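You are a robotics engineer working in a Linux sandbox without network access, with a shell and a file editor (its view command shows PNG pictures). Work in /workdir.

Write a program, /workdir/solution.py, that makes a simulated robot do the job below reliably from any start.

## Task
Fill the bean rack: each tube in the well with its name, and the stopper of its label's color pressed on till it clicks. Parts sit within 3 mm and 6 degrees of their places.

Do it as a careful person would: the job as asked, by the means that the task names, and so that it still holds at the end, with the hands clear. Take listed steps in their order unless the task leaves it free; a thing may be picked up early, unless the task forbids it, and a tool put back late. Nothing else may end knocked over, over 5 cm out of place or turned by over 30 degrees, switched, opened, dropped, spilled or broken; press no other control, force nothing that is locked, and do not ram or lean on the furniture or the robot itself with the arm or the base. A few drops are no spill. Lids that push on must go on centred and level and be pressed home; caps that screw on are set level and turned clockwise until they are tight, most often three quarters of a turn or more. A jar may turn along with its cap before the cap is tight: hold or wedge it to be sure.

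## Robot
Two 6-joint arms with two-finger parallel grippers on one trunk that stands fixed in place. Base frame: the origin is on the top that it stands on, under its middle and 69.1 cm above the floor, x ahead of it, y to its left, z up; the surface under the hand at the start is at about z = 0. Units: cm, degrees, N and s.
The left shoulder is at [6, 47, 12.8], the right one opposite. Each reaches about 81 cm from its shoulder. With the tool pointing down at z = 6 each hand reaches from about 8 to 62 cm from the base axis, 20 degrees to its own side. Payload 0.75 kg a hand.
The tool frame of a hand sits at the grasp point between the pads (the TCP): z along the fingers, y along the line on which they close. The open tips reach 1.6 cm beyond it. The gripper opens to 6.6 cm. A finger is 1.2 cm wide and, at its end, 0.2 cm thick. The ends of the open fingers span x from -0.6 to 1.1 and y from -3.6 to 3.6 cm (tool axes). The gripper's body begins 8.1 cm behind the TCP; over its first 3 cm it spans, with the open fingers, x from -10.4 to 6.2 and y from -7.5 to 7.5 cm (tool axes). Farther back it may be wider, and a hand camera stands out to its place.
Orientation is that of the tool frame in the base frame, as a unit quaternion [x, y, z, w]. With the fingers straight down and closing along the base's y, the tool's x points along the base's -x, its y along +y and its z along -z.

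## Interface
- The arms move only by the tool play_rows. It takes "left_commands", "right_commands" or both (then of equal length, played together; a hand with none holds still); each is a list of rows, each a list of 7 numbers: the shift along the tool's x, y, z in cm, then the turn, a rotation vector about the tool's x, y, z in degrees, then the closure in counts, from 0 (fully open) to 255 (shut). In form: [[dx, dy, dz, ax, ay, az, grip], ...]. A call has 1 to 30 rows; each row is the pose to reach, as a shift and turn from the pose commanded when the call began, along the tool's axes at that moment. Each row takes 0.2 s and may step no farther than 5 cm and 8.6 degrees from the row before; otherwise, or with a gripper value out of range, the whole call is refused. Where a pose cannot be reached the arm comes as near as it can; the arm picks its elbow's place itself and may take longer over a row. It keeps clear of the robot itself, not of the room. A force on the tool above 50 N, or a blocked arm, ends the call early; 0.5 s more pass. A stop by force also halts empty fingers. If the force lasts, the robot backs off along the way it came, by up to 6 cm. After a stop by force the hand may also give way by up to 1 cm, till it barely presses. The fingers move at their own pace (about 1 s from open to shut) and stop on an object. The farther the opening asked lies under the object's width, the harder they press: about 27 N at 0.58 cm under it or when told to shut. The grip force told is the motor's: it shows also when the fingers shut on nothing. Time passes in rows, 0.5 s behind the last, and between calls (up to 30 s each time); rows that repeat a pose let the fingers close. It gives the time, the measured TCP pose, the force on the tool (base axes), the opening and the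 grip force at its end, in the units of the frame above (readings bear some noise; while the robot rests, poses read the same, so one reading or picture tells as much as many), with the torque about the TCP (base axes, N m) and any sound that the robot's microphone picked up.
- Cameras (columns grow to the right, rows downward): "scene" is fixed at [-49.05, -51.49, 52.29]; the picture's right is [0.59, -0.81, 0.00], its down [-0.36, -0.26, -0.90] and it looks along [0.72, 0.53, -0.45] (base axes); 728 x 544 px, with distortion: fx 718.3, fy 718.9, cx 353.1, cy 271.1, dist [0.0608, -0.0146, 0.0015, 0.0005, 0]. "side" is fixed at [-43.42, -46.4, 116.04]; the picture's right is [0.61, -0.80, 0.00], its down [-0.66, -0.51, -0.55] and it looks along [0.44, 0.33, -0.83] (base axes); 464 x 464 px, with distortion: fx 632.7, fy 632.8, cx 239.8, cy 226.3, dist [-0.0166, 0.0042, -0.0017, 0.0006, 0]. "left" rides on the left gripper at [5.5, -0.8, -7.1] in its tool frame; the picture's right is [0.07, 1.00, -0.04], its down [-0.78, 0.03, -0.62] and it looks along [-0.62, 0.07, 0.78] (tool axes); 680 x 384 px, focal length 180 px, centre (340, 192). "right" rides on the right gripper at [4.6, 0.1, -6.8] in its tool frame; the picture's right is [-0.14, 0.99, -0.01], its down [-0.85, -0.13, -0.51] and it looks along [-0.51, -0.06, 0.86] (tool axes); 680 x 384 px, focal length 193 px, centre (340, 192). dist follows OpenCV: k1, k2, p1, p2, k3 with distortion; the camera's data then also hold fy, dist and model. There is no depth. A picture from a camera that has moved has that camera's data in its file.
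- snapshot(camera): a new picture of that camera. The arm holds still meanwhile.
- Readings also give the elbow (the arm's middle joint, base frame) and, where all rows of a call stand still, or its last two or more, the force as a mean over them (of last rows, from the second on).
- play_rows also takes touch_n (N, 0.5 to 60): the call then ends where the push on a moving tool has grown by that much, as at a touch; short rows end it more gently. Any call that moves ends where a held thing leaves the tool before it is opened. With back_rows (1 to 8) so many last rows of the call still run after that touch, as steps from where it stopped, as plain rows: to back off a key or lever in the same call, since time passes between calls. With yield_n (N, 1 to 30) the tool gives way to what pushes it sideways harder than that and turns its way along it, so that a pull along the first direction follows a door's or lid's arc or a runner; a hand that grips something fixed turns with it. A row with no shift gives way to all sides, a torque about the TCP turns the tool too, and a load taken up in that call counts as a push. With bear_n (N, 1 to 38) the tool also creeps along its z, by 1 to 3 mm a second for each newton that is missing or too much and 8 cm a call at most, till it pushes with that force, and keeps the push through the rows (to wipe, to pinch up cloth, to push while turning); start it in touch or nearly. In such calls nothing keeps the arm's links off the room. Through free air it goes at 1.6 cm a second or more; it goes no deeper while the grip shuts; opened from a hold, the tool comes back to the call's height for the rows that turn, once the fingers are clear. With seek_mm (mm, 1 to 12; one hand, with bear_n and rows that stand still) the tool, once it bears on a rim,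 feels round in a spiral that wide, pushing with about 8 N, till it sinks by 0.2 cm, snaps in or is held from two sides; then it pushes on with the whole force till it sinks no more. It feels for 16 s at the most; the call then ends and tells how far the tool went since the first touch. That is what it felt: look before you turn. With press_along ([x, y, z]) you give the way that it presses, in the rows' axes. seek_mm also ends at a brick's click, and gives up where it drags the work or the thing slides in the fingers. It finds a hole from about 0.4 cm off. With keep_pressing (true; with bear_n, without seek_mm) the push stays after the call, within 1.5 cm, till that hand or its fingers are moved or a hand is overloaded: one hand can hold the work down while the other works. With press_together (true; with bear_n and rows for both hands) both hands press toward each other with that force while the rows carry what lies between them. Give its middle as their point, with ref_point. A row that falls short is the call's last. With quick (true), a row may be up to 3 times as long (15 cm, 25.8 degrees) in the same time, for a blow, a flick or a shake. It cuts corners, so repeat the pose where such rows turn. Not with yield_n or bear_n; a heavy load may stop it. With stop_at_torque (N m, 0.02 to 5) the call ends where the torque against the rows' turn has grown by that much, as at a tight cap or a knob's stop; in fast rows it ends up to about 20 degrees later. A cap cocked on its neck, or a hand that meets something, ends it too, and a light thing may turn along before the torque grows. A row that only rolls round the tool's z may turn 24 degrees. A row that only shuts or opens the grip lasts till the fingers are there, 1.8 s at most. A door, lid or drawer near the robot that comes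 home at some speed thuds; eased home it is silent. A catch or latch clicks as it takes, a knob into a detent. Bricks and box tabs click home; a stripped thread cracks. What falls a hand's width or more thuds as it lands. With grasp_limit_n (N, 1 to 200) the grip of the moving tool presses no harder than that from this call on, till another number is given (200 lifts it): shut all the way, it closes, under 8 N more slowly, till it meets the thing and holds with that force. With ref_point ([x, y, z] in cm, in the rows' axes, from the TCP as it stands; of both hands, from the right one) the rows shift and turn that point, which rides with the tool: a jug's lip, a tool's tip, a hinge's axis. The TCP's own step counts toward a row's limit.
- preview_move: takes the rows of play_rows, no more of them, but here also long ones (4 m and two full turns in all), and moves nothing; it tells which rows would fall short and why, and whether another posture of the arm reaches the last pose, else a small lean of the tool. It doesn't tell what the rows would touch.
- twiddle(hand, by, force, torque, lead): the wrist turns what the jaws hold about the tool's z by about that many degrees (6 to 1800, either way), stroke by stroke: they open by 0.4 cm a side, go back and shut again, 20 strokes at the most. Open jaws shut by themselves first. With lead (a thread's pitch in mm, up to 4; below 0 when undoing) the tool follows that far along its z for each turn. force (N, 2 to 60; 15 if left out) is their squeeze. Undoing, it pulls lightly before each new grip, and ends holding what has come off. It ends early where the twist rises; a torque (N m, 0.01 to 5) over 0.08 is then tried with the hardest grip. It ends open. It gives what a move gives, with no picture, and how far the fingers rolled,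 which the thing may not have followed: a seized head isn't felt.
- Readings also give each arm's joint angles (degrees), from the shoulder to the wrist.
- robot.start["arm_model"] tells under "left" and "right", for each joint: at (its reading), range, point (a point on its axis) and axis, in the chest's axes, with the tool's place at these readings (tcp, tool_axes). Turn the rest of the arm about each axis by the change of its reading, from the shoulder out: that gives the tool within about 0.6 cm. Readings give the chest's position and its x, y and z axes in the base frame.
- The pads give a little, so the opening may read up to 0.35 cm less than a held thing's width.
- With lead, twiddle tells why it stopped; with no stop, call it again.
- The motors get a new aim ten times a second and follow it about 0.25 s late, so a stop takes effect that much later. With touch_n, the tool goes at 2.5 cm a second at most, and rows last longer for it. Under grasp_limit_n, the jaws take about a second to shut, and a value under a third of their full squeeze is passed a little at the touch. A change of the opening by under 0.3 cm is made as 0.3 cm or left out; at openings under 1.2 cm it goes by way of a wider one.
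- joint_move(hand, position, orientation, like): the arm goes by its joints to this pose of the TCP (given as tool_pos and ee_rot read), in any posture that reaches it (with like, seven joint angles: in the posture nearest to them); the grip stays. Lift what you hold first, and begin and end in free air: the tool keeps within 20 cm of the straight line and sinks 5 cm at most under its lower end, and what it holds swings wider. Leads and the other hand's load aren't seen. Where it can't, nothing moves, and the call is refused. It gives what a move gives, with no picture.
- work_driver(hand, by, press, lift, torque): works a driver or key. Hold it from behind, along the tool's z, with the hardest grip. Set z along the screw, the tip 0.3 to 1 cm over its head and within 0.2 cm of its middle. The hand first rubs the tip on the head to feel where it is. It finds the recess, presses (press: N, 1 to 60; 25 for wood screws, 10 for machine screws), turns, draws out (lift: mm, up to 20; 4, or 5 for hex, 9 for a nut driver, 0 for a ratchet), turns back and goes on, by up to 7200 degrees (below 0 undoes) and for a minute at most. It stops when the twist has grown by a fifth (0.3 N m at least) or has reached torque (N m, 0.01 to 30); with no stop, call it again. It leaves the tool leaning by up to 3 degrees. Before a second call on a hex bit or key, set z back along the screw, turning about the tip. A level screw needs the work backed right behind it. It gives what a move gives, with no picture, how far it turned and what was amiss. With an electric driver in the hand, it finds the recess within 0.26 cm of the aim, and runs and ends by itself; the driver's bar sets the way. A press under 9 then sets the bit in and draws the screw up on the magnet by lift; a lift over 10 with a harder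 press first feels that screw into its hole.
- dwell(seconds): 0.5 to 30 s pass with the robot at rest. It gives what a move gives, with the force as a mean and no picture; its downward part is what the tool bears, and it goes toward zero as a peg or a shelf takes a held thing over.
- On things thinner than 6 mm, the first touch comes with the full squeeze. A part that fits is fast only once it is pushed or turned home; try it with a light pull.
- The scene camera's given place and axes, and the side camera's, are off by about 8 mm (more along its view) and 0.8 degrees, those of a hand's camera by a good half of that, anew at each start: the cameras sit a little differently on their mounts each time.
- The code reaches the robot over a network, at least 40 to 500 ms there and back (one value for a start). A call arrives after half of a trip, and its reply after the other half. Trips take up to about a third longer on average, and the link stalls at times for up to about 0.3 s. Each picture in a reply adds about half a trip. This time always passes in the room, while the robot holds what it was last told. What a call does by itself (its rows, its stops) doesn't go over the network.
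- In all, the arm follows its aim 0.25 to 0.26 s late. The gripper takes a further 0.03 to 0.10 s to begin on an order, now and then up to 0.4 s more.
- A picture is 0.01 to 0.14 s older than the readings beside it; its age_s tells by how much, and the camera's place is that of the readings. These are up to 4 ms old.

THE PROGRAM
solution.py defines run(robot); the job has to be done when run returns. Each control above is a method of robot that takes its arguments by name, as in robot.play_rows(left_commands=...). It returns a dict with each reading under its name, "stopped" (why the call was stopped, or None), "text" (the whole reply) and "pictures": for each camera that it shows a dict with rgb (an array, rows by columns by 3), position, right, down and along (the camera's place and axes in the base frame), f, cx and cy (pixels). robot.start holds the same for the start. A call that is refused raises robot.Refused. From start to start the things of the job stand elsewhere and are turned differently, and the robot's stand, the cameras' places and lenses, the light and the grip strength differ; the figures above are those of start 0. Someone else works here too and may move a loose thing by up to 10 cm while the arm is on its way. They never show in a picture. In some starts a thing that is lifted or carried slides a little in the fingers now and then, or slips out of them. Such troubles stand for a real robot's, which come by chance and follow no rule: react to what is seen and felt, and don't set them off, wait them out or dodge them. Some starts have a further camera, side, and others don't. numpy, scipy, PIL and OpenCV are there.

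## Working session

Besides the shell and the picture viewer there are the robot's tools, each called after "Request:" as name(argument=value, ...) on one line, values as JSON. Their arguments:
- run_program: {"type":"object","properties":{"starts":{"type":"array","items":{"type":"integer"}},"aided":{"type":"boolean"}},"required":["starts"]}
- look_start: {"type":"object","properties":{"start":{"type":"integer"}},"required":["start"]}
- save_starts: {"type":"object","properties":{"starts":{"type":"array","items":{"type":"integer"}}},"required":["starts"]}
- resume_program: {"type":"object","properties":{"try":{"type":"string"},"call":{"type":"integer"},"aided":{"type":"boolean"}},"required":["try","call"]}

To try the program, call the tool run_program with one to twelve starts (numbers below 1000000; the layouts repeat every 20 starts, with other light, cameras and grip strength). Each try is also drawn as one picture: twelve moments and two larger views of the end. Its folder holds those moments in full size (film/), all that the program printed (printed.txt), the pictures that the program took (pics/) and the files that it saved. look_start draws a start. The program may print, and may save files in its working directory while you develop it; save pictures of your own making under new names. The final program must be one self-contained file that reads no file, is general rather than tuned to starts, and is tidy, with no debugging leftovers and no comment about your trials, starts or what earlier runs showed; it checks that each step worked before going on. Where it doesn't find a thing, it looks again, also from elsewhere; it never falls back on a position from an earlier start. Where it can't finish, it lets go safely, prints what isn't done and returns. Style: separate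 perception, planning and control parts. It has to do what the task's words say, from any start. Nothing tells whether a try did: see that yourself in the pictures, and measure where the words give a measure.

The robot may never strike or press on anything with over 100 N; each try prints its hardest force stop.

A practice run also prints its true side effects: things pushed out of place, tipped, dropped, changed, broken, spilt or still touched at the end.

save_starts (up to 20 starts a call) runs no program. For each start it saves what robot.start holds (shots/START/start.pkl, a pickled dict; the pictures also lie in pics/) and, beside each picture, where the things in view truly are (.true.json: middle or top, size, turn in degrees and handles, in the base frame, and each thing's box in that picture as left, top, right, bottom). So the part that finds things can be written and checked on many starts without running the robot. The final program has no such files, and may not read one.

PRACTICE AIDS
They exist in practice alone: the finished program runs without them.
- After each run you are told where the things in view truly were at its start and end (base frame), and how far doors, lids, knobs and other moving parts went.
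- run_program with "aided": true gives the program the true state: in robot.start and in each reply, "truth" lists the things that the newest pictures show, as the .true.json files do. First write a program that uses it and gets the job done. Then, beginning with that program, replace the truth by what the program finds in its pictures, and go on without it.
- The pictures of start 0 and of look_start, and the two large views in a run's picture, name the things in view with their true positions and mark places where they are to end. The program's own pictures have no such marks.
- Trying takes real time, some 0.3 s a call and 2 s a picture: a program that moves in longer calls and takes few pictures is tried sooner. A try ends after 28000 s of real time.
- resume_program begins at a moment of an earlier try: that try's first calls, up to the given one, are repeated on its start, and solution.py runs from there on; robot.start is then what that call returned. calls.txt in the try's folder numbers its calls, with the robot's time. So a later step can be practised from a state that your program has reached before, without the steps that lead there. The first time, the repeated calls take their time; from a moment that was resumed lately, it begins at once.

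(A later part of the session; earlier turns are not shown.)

```bash
cd /workdir && cat src/f_job.py
```

```text
from e_arm import *  # DEV

# =============================================================================
# Control: the job
# =============================================================================

class Job:
    """Looks, picks the next part, carries it to its seat, checks, and looks anew after every setback."""

    # Poses of the left hand, mirrored for the right one: x, y, z, heading and lean.
    PARK = (27, 42, 32, -15, 0)
    LADEN_PARKS = ((34, 38, 37), (32, 40, 31))
    LOOKOUTS = (((40, 9, 31, -35, 25), (24, 8, 32, -10, 12), (13, 22, 32, -30, 0), (32, 22, 32, -125, 10),
                 (50, 26, 31, -80, 15), (38, 30, 32, 5, 15)),
                ((30, 28, 32, -60, 20), (14, 14, 32, -60, 10), (33, 4, 31, -70, 25), (46, 16, 31, -20, 25),
                 (42, 22, 31, -140, 5), (24, 24, 32, 40, 5)))
    MOST_STEPS, MOST_SETBACKS = 60, 16
    MOST_SETBACKS = 8  # DEV2

    def __init__(self, robot):
        start = robot.start
        kinematics = {hand: Kinematics(start["arm_model"][hand], np.round(start["chest position"], 1)) for hand in HANDS}
        self.link, self.sight = Link(robot), Perception(start["pictures"], kinematics)
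        self.world = self.sight.world
        self.arms = {hand: Arm(self.link, hand, kinematics[hand], self.world) for hand in HANDS}
        self.planner = Planner(self.world, self.sight.clutter, self.arms)
        self.attempts, self.presses, self.misfits = collections.Counter(), collections.Counter(), set()

    # ---- moving

    def travel(self, arm, goal):
        legs = self.planner.route(arm.hand, arm.pose, goal, self.planner.outline(arm.opening, arm.part))
        if legs is None:
            raise Setback(f"the {arm.hand} hand finds no free way")
        stopped = arm.follow(legs, stride=2.5 if arm.part else 3.5)
        self.check_hold(arm)
        if stopped or norm(arm.pose.pos - goal.pos) > 2.5:
            raise Setback(f"the {arm.hand} hand did not arrive: {stopped}")

    def settle(self, arm, goal, within=0.3):
        """Go straight to a near pose in free air, and again till the hand is close enough."""
        for leeway in (2.0, 1.3, 1.3, 1.3):
            leg = self.planner.line(arm.hand, arm.pose, goal)
            if leg is None:
                raise Setback(f"the {arm.hand} hand cannot reach that far")
            stopped = arm.follow([leg], stride=1.2)
            self.check_hold(arm)
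            miss = norm(arm.pose.pos - goal.pos)
            if stopped or miss > leeway:
                raise Setback(f"the {arm.hand} hand is held back")
            if miss < within:
                break

    def rise(self, arm, height):
        poses = self.planner.climb(arm.hand, arm.pose, arm.pose.pos[2] + height)[1:]
        if poses:
            arm.follow([self.planner.joints(arm.hand, poses)[0]], stride=1.5, afresh=False)
        self.check_hold(arm)

    def check_hold(self, arm):
        part = arm.part
        if part and arm.opening < 2.2:
            arm.part = part.hold = None
            part.known = False
            raise Setback(f"the {part} slipped out of the fingers")

    def posture(self, arm, x, y, z, heading, lean):
        side = 1 if arm.hand == "left" else -1
        return Pose(np.array([x, side * y, z], float), tool_axes(math.radians(side * heading), math.radians(lean)))

    def can_go(self, arm, goal):
        return self.planner.route(arm.hand, arm.pose, goal, self.planner.outline(arm.opening, arm.part)) is not None

    def park(self, arm):
        goals = [self.posture(arm, *self.PARK)]
        if arm.part:
            lean = math.degrees(math.atan2(-arm.pose.axes[2, 0], -arm.pose.axes[2, 2]))
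            goals = [self.posture(arm, *place, self.PARK[3], share * lean) for share in (1, 0.5, 0) for place in self.LADEN_PARKS]
        if all(norm(arm.pose.pos - goal.pos) > 3 for goal in goals):
            self.travel(arm, next((goal for goal in goals[:-1] if self.can_go(arm, goal)), goals[-1]))

    def make_way_for(self, arm):
        for other in self.arms.values():
            if other is not arm:
                self.park(other)

    # ---- looking

    def survey(self):
        """Look the whole table over, from more places if need be, and bring the world up to date."""
        shots = []
        for arm in self.arms.values():
            if not arm.part and arm.opening_asked < FULL_OPENING:
                self.rise(arm, 6)
                arm.open_to(FULL_OPENING)
        arms = sorted(self.arms.values(), key=lambda arm: arm.pose.pos[2] + (arm.hand == "left"))
        self.park(arms[0])
        for lookouts in self.LOOKOUTS:
            for arm in arms[::-1]:
                for lookout in () if arm.part else lookouts + (self.PARK,):
                    pose = self.posture(arm, *lookout)
                    if self.can_go(arm, pose):
                        self.travel(arm, pose)
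                        shots.append(self.link.shot(arm.hand))
                self.park(arm)
            if self.sight.take_in([self.link.shot(name) for name in self.sight.fixed_cameras] + shots):
                break

    def look(self, arm, wanted=(), fixed=False):
        """Take a picture from the hand, and from a fixed camera if asked. A setback if things are not where they were."""
        shots = [self.link.shot(name) for name in [arm.hand] + self.sight.fixed_cameras[:fixed]]
        seen, gone = self.sight.follow(shots, arm.part, arm.pose)
        self.report(arm, list(wanted), gone)  # DEV2
        for part in gone + [part for part in wanted if part not in seen]:
            raise Setback(f"the {part} is not where it was")

    def undone(self):
        return [part for part in self.world.parts[1:]
                if not self.sight.seated(part) or part.kind == "stopper" and part not in self.link.clicked]

    # ---- handling

    def pick(self, arm, part, axes):
        world, planner = self.world, self.planner

        def grip():
            return planner.grip(part, planner.grip_point(part, world.pose(part)), axes)

        clear = 5.0 if part.kind == "tube" else 3.2
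        self.travel(arm, planner.climb(arm.hand, grip().raised(clear), world.table + 15)[-1])
        self.look(arm)
        self.travel(arm, grip().raised(clear))
        world.loosen(part, [0.2, 0.2, 0.01, 0.001, 0.001, 0.001])
        self.look(arm, [part])
        self.settle(arm, grip().raised(0.6), within=0.45)
        self.settle(arm, grip())
        self.look(arm, [part])
        arm.open_to(0.0)
        width = 2 * part.radius * world.scale[0]
        debug("   grip", round(arm.opening - width, 2), (arm.pose.pos - grip().pos).round(2))  # DEV2
        if not width - 0.6 < arm.opening < width + 0.3:
            arm.open_to(RELEASE_OPENING)
            raise Setback(f"the fingers did not get hold of the {part}")
        hold = arm.pose.inverse() @ world.pose(part)
        arm.part, part.hold = part, hold.shifted(-planner.grip_point(part, hold) * [0, 1, 0])
        self.rise(arm, 3.5)
        self.look(arm)

    def holding_at(self, part, foot, axes):
        """The tool pose, with about these axes, at which the held part is upright with its foot here."""
        axes = turn_onto(axes @ part.hold.axes[:, 2], UP) @ axes
        return Pose(foot - axes @ part.hold.pos, axes)

    def let_go(self, arm, pose, spread):
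        part = arm.part
        arm.part = part.hold = None
        self.world.put(part, pose, spread)
        arm.open_to(RELEASE_OPENING)
        self.rise(arm, 6.0 if part.kind == "tube" else 4.5)
        arm.open_to(FULL_OPENING)

    def lower(self, arm, floor, depth=0.0, stir=0.0):
        """Lower the held part, under a light push, to the floor of a hole of this depth. Returns how far it stays above."""
        foot, give = arm.part.hold.pos, np.clip(arm.give(5), 0.7, 1.2)
        aimed = left = arm.pose.apply(foot)[2] - floor
        while (target := max(min(left, depth) - give, -0.3)) < aimed - 0.25:
            arm.sink(aimed - target, foot, stir)
            self.check_hold(arm)
            aimed, left, stir = target, arm.pose.apply(foot)[2] - floor, 0.0
            debug("   lower", round(aimed, 2), round(left, 2), arm.force)  # DEV2
        return left

    def insert(self, arm, axes):
        """Lower the held part into its seat; where it lands on the rim, lift it, look again and stir it more widely."""
        world, part = self.world, arm.part
        depth, leeway = (RACK_HEIGHT - WELL_FLOOR, 0.8) if part.kind == "tube" else (PLUG_DEPTH, 0.5)
        depth *= world.scale[2]

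        def over_rim(height):
            return self.holding_at(part, self.sight.seat(part)[0], axes).raised(depth + height)

        self.travel(arm, self.planner.climb(arm.hand, over_rim(2.0), over_rim(5.0).pos[2])[-1])
        for stir in (0.12, 0.25, 0.25, 0.4, 0.4, 0.55):
            self.look(arm, [world.rack], fixed=True)
            self.settle(arm, over_rim(1.2), within=0.45)
            self.look(arm, [world.rack], fixed=True)
            seat = self.sight.seat(part)[0]
            self.settle(arm, over_rim(0.45))
            arm.centre(part.hold.pos, seat)
            debug("   stir", stir, (arm.pose.apply(part.hold.pos) - seat - depth * UP).round(2))  # DEV2
            if self.lower(arm, seat[2], depth, stir) < leeway or part in self.link.clicked:
                return
            self.rise(arm, 2.0)
        self.misfits.add(part)
        raise Setback(f"the {part} does not go into the {self.sight.seat(part)[1]}")

    def jostled(self):
        """Work at the rack may have pushed it, and what stands in it, a little."""
        self.world.loosen(self.world.rack, [0.15, 0.15, 0.001, 0.0001, 0.0001, 0.01])
        for part in self.world.parts[1:]:
            if self.sight.seated(part):
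                self.world.loosen(part, [0.15, 0.15, 0.02, 0.002, 0.002, 0.001])

    def seat_tube(self, arm, axes):
        tube = arm.part
        self.insert(arm, axes)
        self.let_go(arm, Pose(self.sight.seat(tube)[0], np.eye(3)), [0.05, 0.05, 0.1, 0.005, 0.005, 0.001])
        self.jostled()
        self.look(arm, [tube, self.world.rack], fixed=True)

    def seat_stopper(self, arm, axes):
        self.link.worked_on = stopper = arm.part
        self.insert(arm, axes)
        try:
            arm.bear_down((6, 12, 18, 24, 29, 34, 38), lambda: stopper in self.link.clicked)
        finally:
            self.let_go(arm, Pose(self.sight.seat(stopper)[0], np.eye(3)), [0.05, 0.05, 0.15, 0.03, 0.03, 0.001])
        self.jostled()
        self.look(arm, [stopper], fixed=True)

    def press_home(self, stopper):
        """Press on a stopper with shut fingers till it clicks; one that sits askew and won't is to be set on anew."""
        world = self.world
        hand, pose = self.planner.press(stopper)
        if not pose:
            self.misfits.add(stopper)
            raise Setback(f"no hand gets at the {stopper}")
        arm, tip = self.arms[hand], pose.inverse().apply(world.point(stopper, CAP_TOP * UP))
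        self.make_way_for(arm)
        self.travel(arm, pose.raised(3.5))
        self.look(arm, [stopper])
        top = world.point(stopper, CAP_TOP * UP)
        arm.open_to(0.0)
        self.settle(arm, Pose(top - pose.axes @ tip, pose.axes).raised(0.6))
        arm.centre(tip, top)
        self.link.worked_on = stopper
        self.presses[stopper] += 1
        arm.sink(arm.pose.apply(tip)[2] - top[2] + 0.25, tip)
        arm.bear_down((8, 15, 21, 27, 32, 36, 40, 44), lambda: stopper in self.link.clicked)
        self.rise(arm, 3.5)
        arm.open_to(FULL_OPENING)
        self.jostled()
        world.loosen(stopper, [0.05, 0.05, 0.15, 0.05, 0.05, 0.001])
        self.look(arm, [stopper], fixed=True)
        if stopper not in self.link.clicked:
            if world.tilt(stopper) > 4 or self.presses[stopper] > 1:
                self.misfits.add(stopper)
            raise Setback(f"the {stopper} did not click")

    def set_down(self, arm, spot, axes):
        """Put the held part on the table: upright, or on its side where it is half turned over."""
        world, part = self.world, arm.part

        def resting():
            axis = axes @ part.hold.axes[:, 2]
            if axis[2] > 0.7:
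                return self.holding_at(part, spot, axes)
            level = turn_onto(axis, unit(axis * [1, 1, 0])) @ axes
            return Pose(spot + part.radius * world.scale[0] * UP - level @ self.planner.grip_point(part, part.hold), level)

        self.travel(arm, resting().raised(4.0))
        self.look(arm, fixed=True)
        self.settle(arm, resting().raised(0.6))
        if self.lower(arm, resting().apply(part.hold.pos)[2]) > 0.6:
            raise Setback(f"the {part} does not come down on the table")
        self.let_go(arm, resting() @ part.hold, [0.4, 0.4, 0.04, 0.005, 0.005, 0.05])
        self.look(arm, [part])

    def deliver(self, arm, way):
        if way.spot is not None:
            self.set_down(arm, way.spot, way.place_axes)
        elif arm.part.kind == "tube":
            self.seat_tube(arm, way.place_axes)
        else:
            self.seat_stopper(arm, way.place_axes)

    def unload(self, arm, may_seat):
        """Bring a part that a setback has left in the hand to its seat, or else to a free spot."""
        way = self.planner.way_on(arm.hand, arm.part, self.sight.seat(arm.part) if may_seat else None)
        if not way:
            raise Setback(f"there is no room to put the {arm.part} down")
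        debug("unload", arm.part, way.cost, way.spot)  # DEV2
        self.make_way_for(arm)
        self.deliver(arm, way)

    def carry(self, part, way):
        arm = self.arms[way.hand]
        debug(part, way.hand, "cost %.1f" % way.cost, "lean", round(math.degrees(math.asin(-way.place_axes[2, 0]))), way.spot, "t", self.link.reading["t"])  # DEV2
        self.attempts[part] += 1
        self.make_way_for(arm)
        self.pick(arm, part, way.pick.axes)
        self.link.clicked.discard(part)
        self.misfits.discard(part)
        self.deliver(arm, way)

    def ready(self, part):
        """Whether a part's seat is known and waits for it."""
        return self.sight.knows_seats() and (part.kind == "tube" or self.sight.seated(self.sight.seat(part)[1]))

    def advance(self):
        """Do the next step: tubes first, then their stoppers."""
        for arm in self.arms.values():
            if arm.part:
                self.attempts[arm.part] += 1
                return self.unload(arm, self.ready(arm.part) and arm.part not in self.misfits and self.attempts[arm.part] % 4)
        parts = [part for part in self.undone() if part.known and self.ready(part)]
        for part in parts:
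            if self.sight.seated(part) and part not in self.misfits:
                return self.press_home(part)
        options = []
        for kind in ("tube", "stopper"):
            for part in parts:
                ways = self.planner.ways(part, *self.sight.seat(part)) if part.kind == kind else []
                if ways:
                    options.append((part, ways[max(self.attempts[part] - 1, 0) % len(ways)]))
            if any(self.attempts[part] < 4 for part, _ in options):
                break
        if not options:
            raise Setback("nothing that is left to do can be seen and reached")
        return self.carry(*min(options, key=lambda option: self.effort(*option)))

    def effort(self, part, way):
        """Far-leaning carries go while the rack is empty, cramped and stubborn ones last; else the hand that is out goes on."""
        return (max(way.cost, 6.0) - 2 * (way.place_axes[2, 0] < -0.45) + (self.arms[way.hand].pose.pos[2] > 28)
                + 20 * max(self.attempts[part] - 2, 0))

    def work(self):
        setbacks, surveyed = 0, False
        for _ in range(self.MOST_STEPS):
            try:
                if not surveyed:
                    self.survey()
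                    surveyed = True
                    if not self.undone():
                        return
                self.advance()
                surveyed = bool(self.undone())
            except Setback as setback:
                print(f"Setback: {setback}.")
                setbacks, surveyed = setbacks + 1, False
                if setbacks >= self.MOST_SETBACKS:
                    return

    def finish(self):
        """Put down whatever is still held, and take the hands away."""
        for arm in sorted(self.arms.values(), key=lambda arm: arm.pose.pos[2]):
            try:
                if arm.part:
                    self.unload(arm, may_seat=False)
                self.park(arm)
            except Setback as setback:
                print(f"Setback: {setback}.")


def run(robot):
    job = Job(robot)
    job.work()
    job.finish()
    print("Not done: " + ", ".join(map(str, job.undone())) if job.undone() else "The bean rack is filled.")
```

```bash
cd /workdir && cat src/d_plan.py
```

```text
from c2_find import *  # DEV

# =============================================================================
# Planning
# =============================================================================

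FULL_OPENING, RELEASE_OPENING = 6.6, 5.2
FINGER_TIP = np.array([[0.78, 0, 1.6], [-0.2, 0, 1.6]])

# A way to carry a part: the hand's pose at the pick, and its axes and the part's foot at the place.
Carry = collections.namedtuple("Carry", "cost hand pick place_axes spot")


def segment_distance(points, start, end):
    way = np.subtract(end, start)
    share = np.clip((points - start) @ way / (way @ way), 0, 1)
    return np.linalg.norm(points - start - share[..., None] * way, axis=-1)


class Planner:
    """Chooses hands, grips and routes that the arms can reach and that keep clear of things."""

    HEADINGS = np.radians(np.arange(-150, 151, 15))
    LEANS = np.radians([0, 10, 20, 30, 40, -15])
    TURNING_LEANS = np.radians([0, 20, 40, 52, 62, 75, -20, -40])

    def __init__(self, world, clutter, arms):
        self.world, self.clutter, self.arms = world, clutter, arms

    # ---- reach and room

    def joints(self, hand, poses):
        """Joint readings for true poses, and whether the arm is then off its limits and not nearly stretched."""
        q = self.world.joints_for(hand, stacked(poses))
        low, high = self.arms[hand].kinematics.limits.T
        return q, ((q > low + 0.03) & (q < high - 0.03)).all(axis=1) & (q[:, 2] > 0.45) & (q[:, 4] > 0.15)

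    def fixtures(self, hand, alone):
        """The mast, the other arm's base and, unless it will have made way, that arm, as (start, end, radius)."""
        other = self.arms[HANDS[1 - HANDS.index(hand)]]
        points, tool = other.kinematics.chain(other.joints)[2], other.pose
        fixed = [([0, 0, -5], [0, 0, 1], MAST_RADIUS), ([0, 0, 0], [0, 0, 9], 4.2), ([0, 0, 9], [-15, 0, 55], 3.0),
                 (points[1] - 20 * UP, points[1], BASE_RADIUS)]
        arm = [(points[1], points[2], 5.0), (points[2], points[4], 4.5), (points[4], tool.pos, 5.0),
               (*tool.apply(np.array([[-5.0, 0, -10], [1.0, 0, -10]])), 9.0)]
        return fixed if alone else fixed + arm

    def outline(self, opening, load=None):
        """Balls that outline a hand and the part that it holds, with room for that to slide down, in tool axes."""
        balls = hand_balls(round(opening, 1))
        if load:
            rings = np.vstack([arc(load.radius, z, 0, 2 * math.pi, 8)[0] for z in np.linspace(-1.2, load.height, 4)])
            balls = np.vstack([balls, np.pad(load.hold.apply(rings * self.world.scale), ((0, 0), (0, 1)))])
        return balls

    def room(self, hand, path, balls, ignore=(), alone=False):
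        """For each set of joint angles, the least gap between the arm with these balls and everything else."""
        world, kinematics = self.world, self.arms[hand].kinematics
        points, radii = arm_balls(kinematics, path, world.tool_pose(hand, path), balls)
        points, radii = points[:, :-5], radii[:-5]
        gaps = [segment_distance(points, start, end) - radius for start, end, radius in self.fixtures(hand, alone)]
        gaps += [world.distance(part, points) for part in world.known_parts() if part not in ignore and not part.hold]
        gaps.append(self.clutter.distance(points))
        gaps.append(np.where(radii > 0, points[..., 2] - world.table + 0.5, np.inf))
        own_base = segment_distance(points, kinematics.shoulder - 20 * UP, kinematics.shoulder - 3 * UP) - BASE_RADIUS
        gaps.append(np.where(radii < 2, own_base, np.inf))
        return (np.min(gaps, axis=0) - radii).min(axis=1)

    def cheapest(self, hand, poses, opening, rise, ignore):
        """Of these poses, the one that the hand takes up best when it comes down by rise: (cost, pose)."""
        if not poses:
            return math.inf, None
        q, reached = self.joints(hand, poses + [pose.raised(rise) for pose in poses])
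        usable = np.flatnonzero(reached.reshape(2, -1).all(axis=0))
        if not len(usable):
            return math.inf, None
        room = self.room(hand, q[np.r_[usable, usable + len(poses)]], self.outline(opening), ignore, alone=True)
        room = room.reshape(2, -1).min(axis=0)
        angles = np.degrees(q[usable])
        cost = (np.interp(room, [0.2, 0.6, 1.2, 2.0, 4.0], [20, 6, 1.5, 0.5, 0], left=math.inf)
                + np.interp(angles[:, 2], [26, 40, 60], [4, 1, 0]) + np.interp(angles[:, 4], [10, 30], [3, 0])
                + 0.3 * (angles[:, 5] / 90) ** 2 + (angles[:, 3] / 60) ** 2)
        return cost.min(), poses[usable[cost.argmin()]] if cost.min() < math.inf else None

    def all_round(self, hand, place, lean):
        """Tool axes with this lean toward every side, beginning from the way the arm points."""
        dx, dy, _ = place - self.arms[hand].kinematics.shoulder
        return [tool_axes(math.atan2(dy, dx) + heading, lean) for heading in self.HEADINGS]

    # ---- grips

    def grip_point(self, part, pose):
        """The point on a part's axis at which the pads take it."""
        height = TUBE_HEIGHT - 2.1 if part.kind == "tube" else part.middle + 0.05
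        return pose.apply(height * self.world.scale[2] * UP)

    def grip(self, part, point, axes):
        """The pose with these axes that has the pads at the point and the tips off the table."""
        pose = Pose(point - axes @ [0.2, 0, 0.3 if part.kind == "tube" else 0.85], axes)
        return pose.raised(max(0.0, self.world.table + 0.35 - pose.apply(FINGER_TIP)[:, 2].min()))

    def pick(self, hand, part, pose, lean):
        """The best way to take a part with the fingers at this angle to its axis: (cost, pose)."""
        point, axis = self.grip_point(part, pose), pose.axes[:, 2]
        if abs(axis[2]) > 0.97:
            options = self.all_round(hand, point, lean if axis[2] > 0 else lean - math.pi / 2)
        else:
            across = unit(np.cross(axis, UP))
            options = [np.c_[np.cross(y, axis), y, axis] @ tool_axes(0, lean) for y in (across, -across)]
        grips = [self.grip(part, point, axes) for axes in options if axes[2, 2] < -0.55]
        return self.cheapest(hand, grips, FULL_OPENING, 6, [part])

    def place(self, hand, part, foot, lean, onto=None):
        """The best way to hold a part upright on this spot with the fingers leaning so: (cost, axes)."""
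        point = self.grip_point(part, Pose(foot, np.eye(3)))
        grips = [self.grip(part, point, axes) for axes in self.all_round(hand, point, lean)]
        cost, pose = self.cheapest(hand, grips, RELEASE_OPENING, 8 if part.kind == "tube" else 5, [part, onto])
        return cost, pose and pose.axes

    def picks(self, part, pose):
        """Each hand and lean with which a part can be taken, as (cost, hand, lean, pose)."""
        upright = pose.axes[2, 2] > 0.97
        for hand, lean in itertools.product(HANDS, self.LEANS if upright else self.TURNING_LEANS):
            cost, pick = self.pick(hand, part, pose, lean)
            if pick:
                hides_label = part.kind == "tube" and lean < 0
                yield cost + (lean / (0.4 if upright else 0.8)) ** 2 + 2 * hides_label, hand, lean, pick

    def carries(self, part, picks, foot, onto=None):
        for pick_cost, hand, lean, pick in picks:
            cost, axes = self.place(hand, part, foot, lean, onto)
            if axes is not None:
                yield Carry(pick_cost + cost, hand, pick, axes, foot)

    def free_spots(self, part, count):
        """Spots on the table with room around them, those within easy reach of both hands first."""
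        world = self.world
        spots = level_grid(np.arange(12.0, 48, 2), np.arange(-30.0, 31, 2), world.table).reshape(-1, 3)
        gaps = [world.distance(other, spots + UP) for other in world.known_parts() if other is not part]
        room = np.min(gaps + [self.clutter.distance(spots + UP), np.hypot(*spots[:, :2].T) - 8], axis=0)
        reach = np.max([np.linalg.norm((spots - arm.kinematics.shoulder)[:, :2], axis=1) for arm in self.arms.values()], axis=0)
        chosen = []
        for k in np.argsort(0.5 * np.maximum(reach, 52) - np.minimum(room, 8)):
            if room[k] > 4 and len(chosen) < count and all(norm(spots[k] - other) > 7 for other in chosen):
                chosen.append(spots[k])
        return chosen

    def ways(self, part, foot, onto):
        """Carries that bring a part to its seat (spot None), or to a spot from which it gets there better."""
        pose = self.world.pose(part)
        picks = list(self.picks(part, pose))
        ways = []
        if pose.axes[2, 2] > 0.6:
            ways = [carry._replace(spot=None) for carry in self.carries(part, picks, foot, onto)]
        if picks and min((way.cost for way in ways), default=math.inf) > 5:
            upright = pose.axes[2, 2] > 0.97
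            for spot in self.free_spots(part, 10):
                onward = self.carries(part, self.picks(part, Pose(spot, np.eye(3))), foot, onto)
                rest = 4 + min((carry.cost for carry in onward), default=math.inf if upright else 30)
                ways += [carry._replace(cost=carry.cost + rest) for carry in self.carries(part, picks, spot)]
                if any(way.cost < 6 for way in ways):
                    break
        return sorted((way for way in ways if way.cost < math.inf), key=lambda way: way.cost)

    def way_on(self, hand, part, seat):
        """The carry that brings a held part to its seat, if one is given and in reach, or else to a free spot; or None."""
        lean = math.atan2(-part.hold.axes[0, 2], -part.hold.axes[2, 2])
        if abs(lean) > 2:
            lean, seat = lean - math.copysign(math.pi / 2, lean), None
        ways = [way._replace(spot=None) for way in self.carries(part, [(0, hand, lean, None)], *seat)] if seat else []
        for spot in self.free_spots(part, 12):
            ways += self.carries(part, [(8, hand, lean, None)], spot)
        return min(ways, key=lambda way: way.cost, default=None)

    def press(self, stopper):
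        """The hand, and the pose of its shut fingers, that press best on the middle of a stopper."""
        top, options = self.world.point(stopper, CAP_TOP * UP), []
        for hand, lean in itertools.product(HANDS, self.LEANS[self.LEANS >= 0]):
            tip = FINGER_TIP[0] if lean else FINGER_TIP.mean(axis=0)
            cost, pose = self.cheapest(hand, [Pose(top - axes @ tip, axes) for axes in self.all_round(hand, top, lean)],
                                       0.0, 4, [stopper])
            options.append((cost + (lean / 0.3) ** 2, hand, pose))
        return min(options, key=lambda option: option[0])[1:]

    # ---- routes

    def line(self, hand, start, end):
        """Joint angles along a straight way, or None."""
        shares = np.linspace(0, 1, 2 + int(norm(end.pos - start.pos) / 1.5))[1:]
        path, _ = self.joints(hand, [start.toward(end, share) for share in shares])
        return path if np.isfinite(path).all() else None

    def climb(self, hand, pose, height):
        """Poses that lead up to a height: straight up past the parts, then drawing in rather than stretching the arm."""
        inward = unit((self.arms[hand].kinematics.shoulder - pose.pos) * [1, 1, 0])
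        poses, steps = [pose], math.ceil((height - pose.pos[2] - 0.1) / 1.5)
        for _ in range(steps):
            higher = poses[-1].raised((height - pose.pos[2]) / steps)
            options = [higher.shifted(pull * inward) for pull in (0, 0.5, 1, 2, 3.5, -1, -2)]
            q, reached = self.joints(hand, options + poses[-1:])
            reached = reached[:-1] & ((higher.pos[2] < 19) | (q[:-1, 2] > min(q[-1, 2], 0.8)))
            if not reached.any():
                break
            poses.append(options[reached.argmax()])
        return poses

    def swing(self, hand, start, end, bow):
        """Poses from one to another round the arm's waist, bowed outward by so much on the way."""
        kinematics, ends = self.arms[hand].kinematics, []
        for pos, axes in (start, end):
            dx, dy, _ = pos - kinematics.shoulder
            waist = math.atan2(dy, dx)
            ends.append([math.hypot(dx, dy), waist, pos[2], waist + wrap(math.atan2(-axes[0, 1], axes[1, 1]) - waist)])
        change = np.subtract(ends[1], ends[0])
        rest = rotvec(start.axes.T @ rot(-change[3] * UP) @ end.axes)
        count = 2 + int(max((norm(end.pos - start.pos) + 2 * abs(bow)) / 1.5, abs(change[3]) / 0.12, norm(rest) / 0.12))
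        poses = []
        for share in np.linspace(0, 1, count):
            out, waist, z, _ = ends[0] + share * change
            out += bow * math.sin(math.pi * share)
            pos = np.r_[kinematics.shoulder[:2] + [out * math.cos(waist), out * math.sin(waist)], z]
            poses.append(Pose(pos, rot(share * change[3] * UP) @ start.axes @ rot(share * rest)))
        return poses

    def route(self, hand, start, goal, balls, wanted=2.5):
        """The lowest way up, across and down with the wanted room, else the roomiest: legs of joint angles, or None."""
        if not self.joints(hand, [goal])[1].all():
            return None
        rises = [self.climb(hand, pose, 42) for pose in (start, goal)]
        paths = [self.joints(hand, poses)[0] for poses in rises]
        paths[0][0] = self.arms[hand].joints
        rooms = [self.room(hand, path, balls) for path in paths]
        most, legs = 0.2, None
        for height, bow in itertools.product(np.arange(min(start.pos[2], goal.pos[2]), 44, 3), (0, -7, -15, 7)):
            tops = [sum(pose.pos[2] < height + 0.7 for pose in poses[1:]) for poses in rises]
            across, reached = self.joints(hand, self.swing(hand, rises[0][tops[0]], rises[1][tops[1]], bow)[1:])
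            if not reached.all() or abs(np.diff(across, axis=0)).max(initial=0) > 0.6:
                continue
            room = self.room(hand, across, balls).min()
            for beside, top in zip(rooms, tops):
                if beside[:top + 1].min() < beside[0] - 0.3:
                    room = min(room, beside[:top + 1].min())
            if room > most + 0.1:
                most, legs = room, [leg for leg in (paths[0][1:tops[0] + 1], across, paths[1][:tops[1]][::-1]) if len(leg)]
            if room >= wanted:
                break
        if most < 2: debug("   route room", round(most, 2))  # DEV2
        return legs
```

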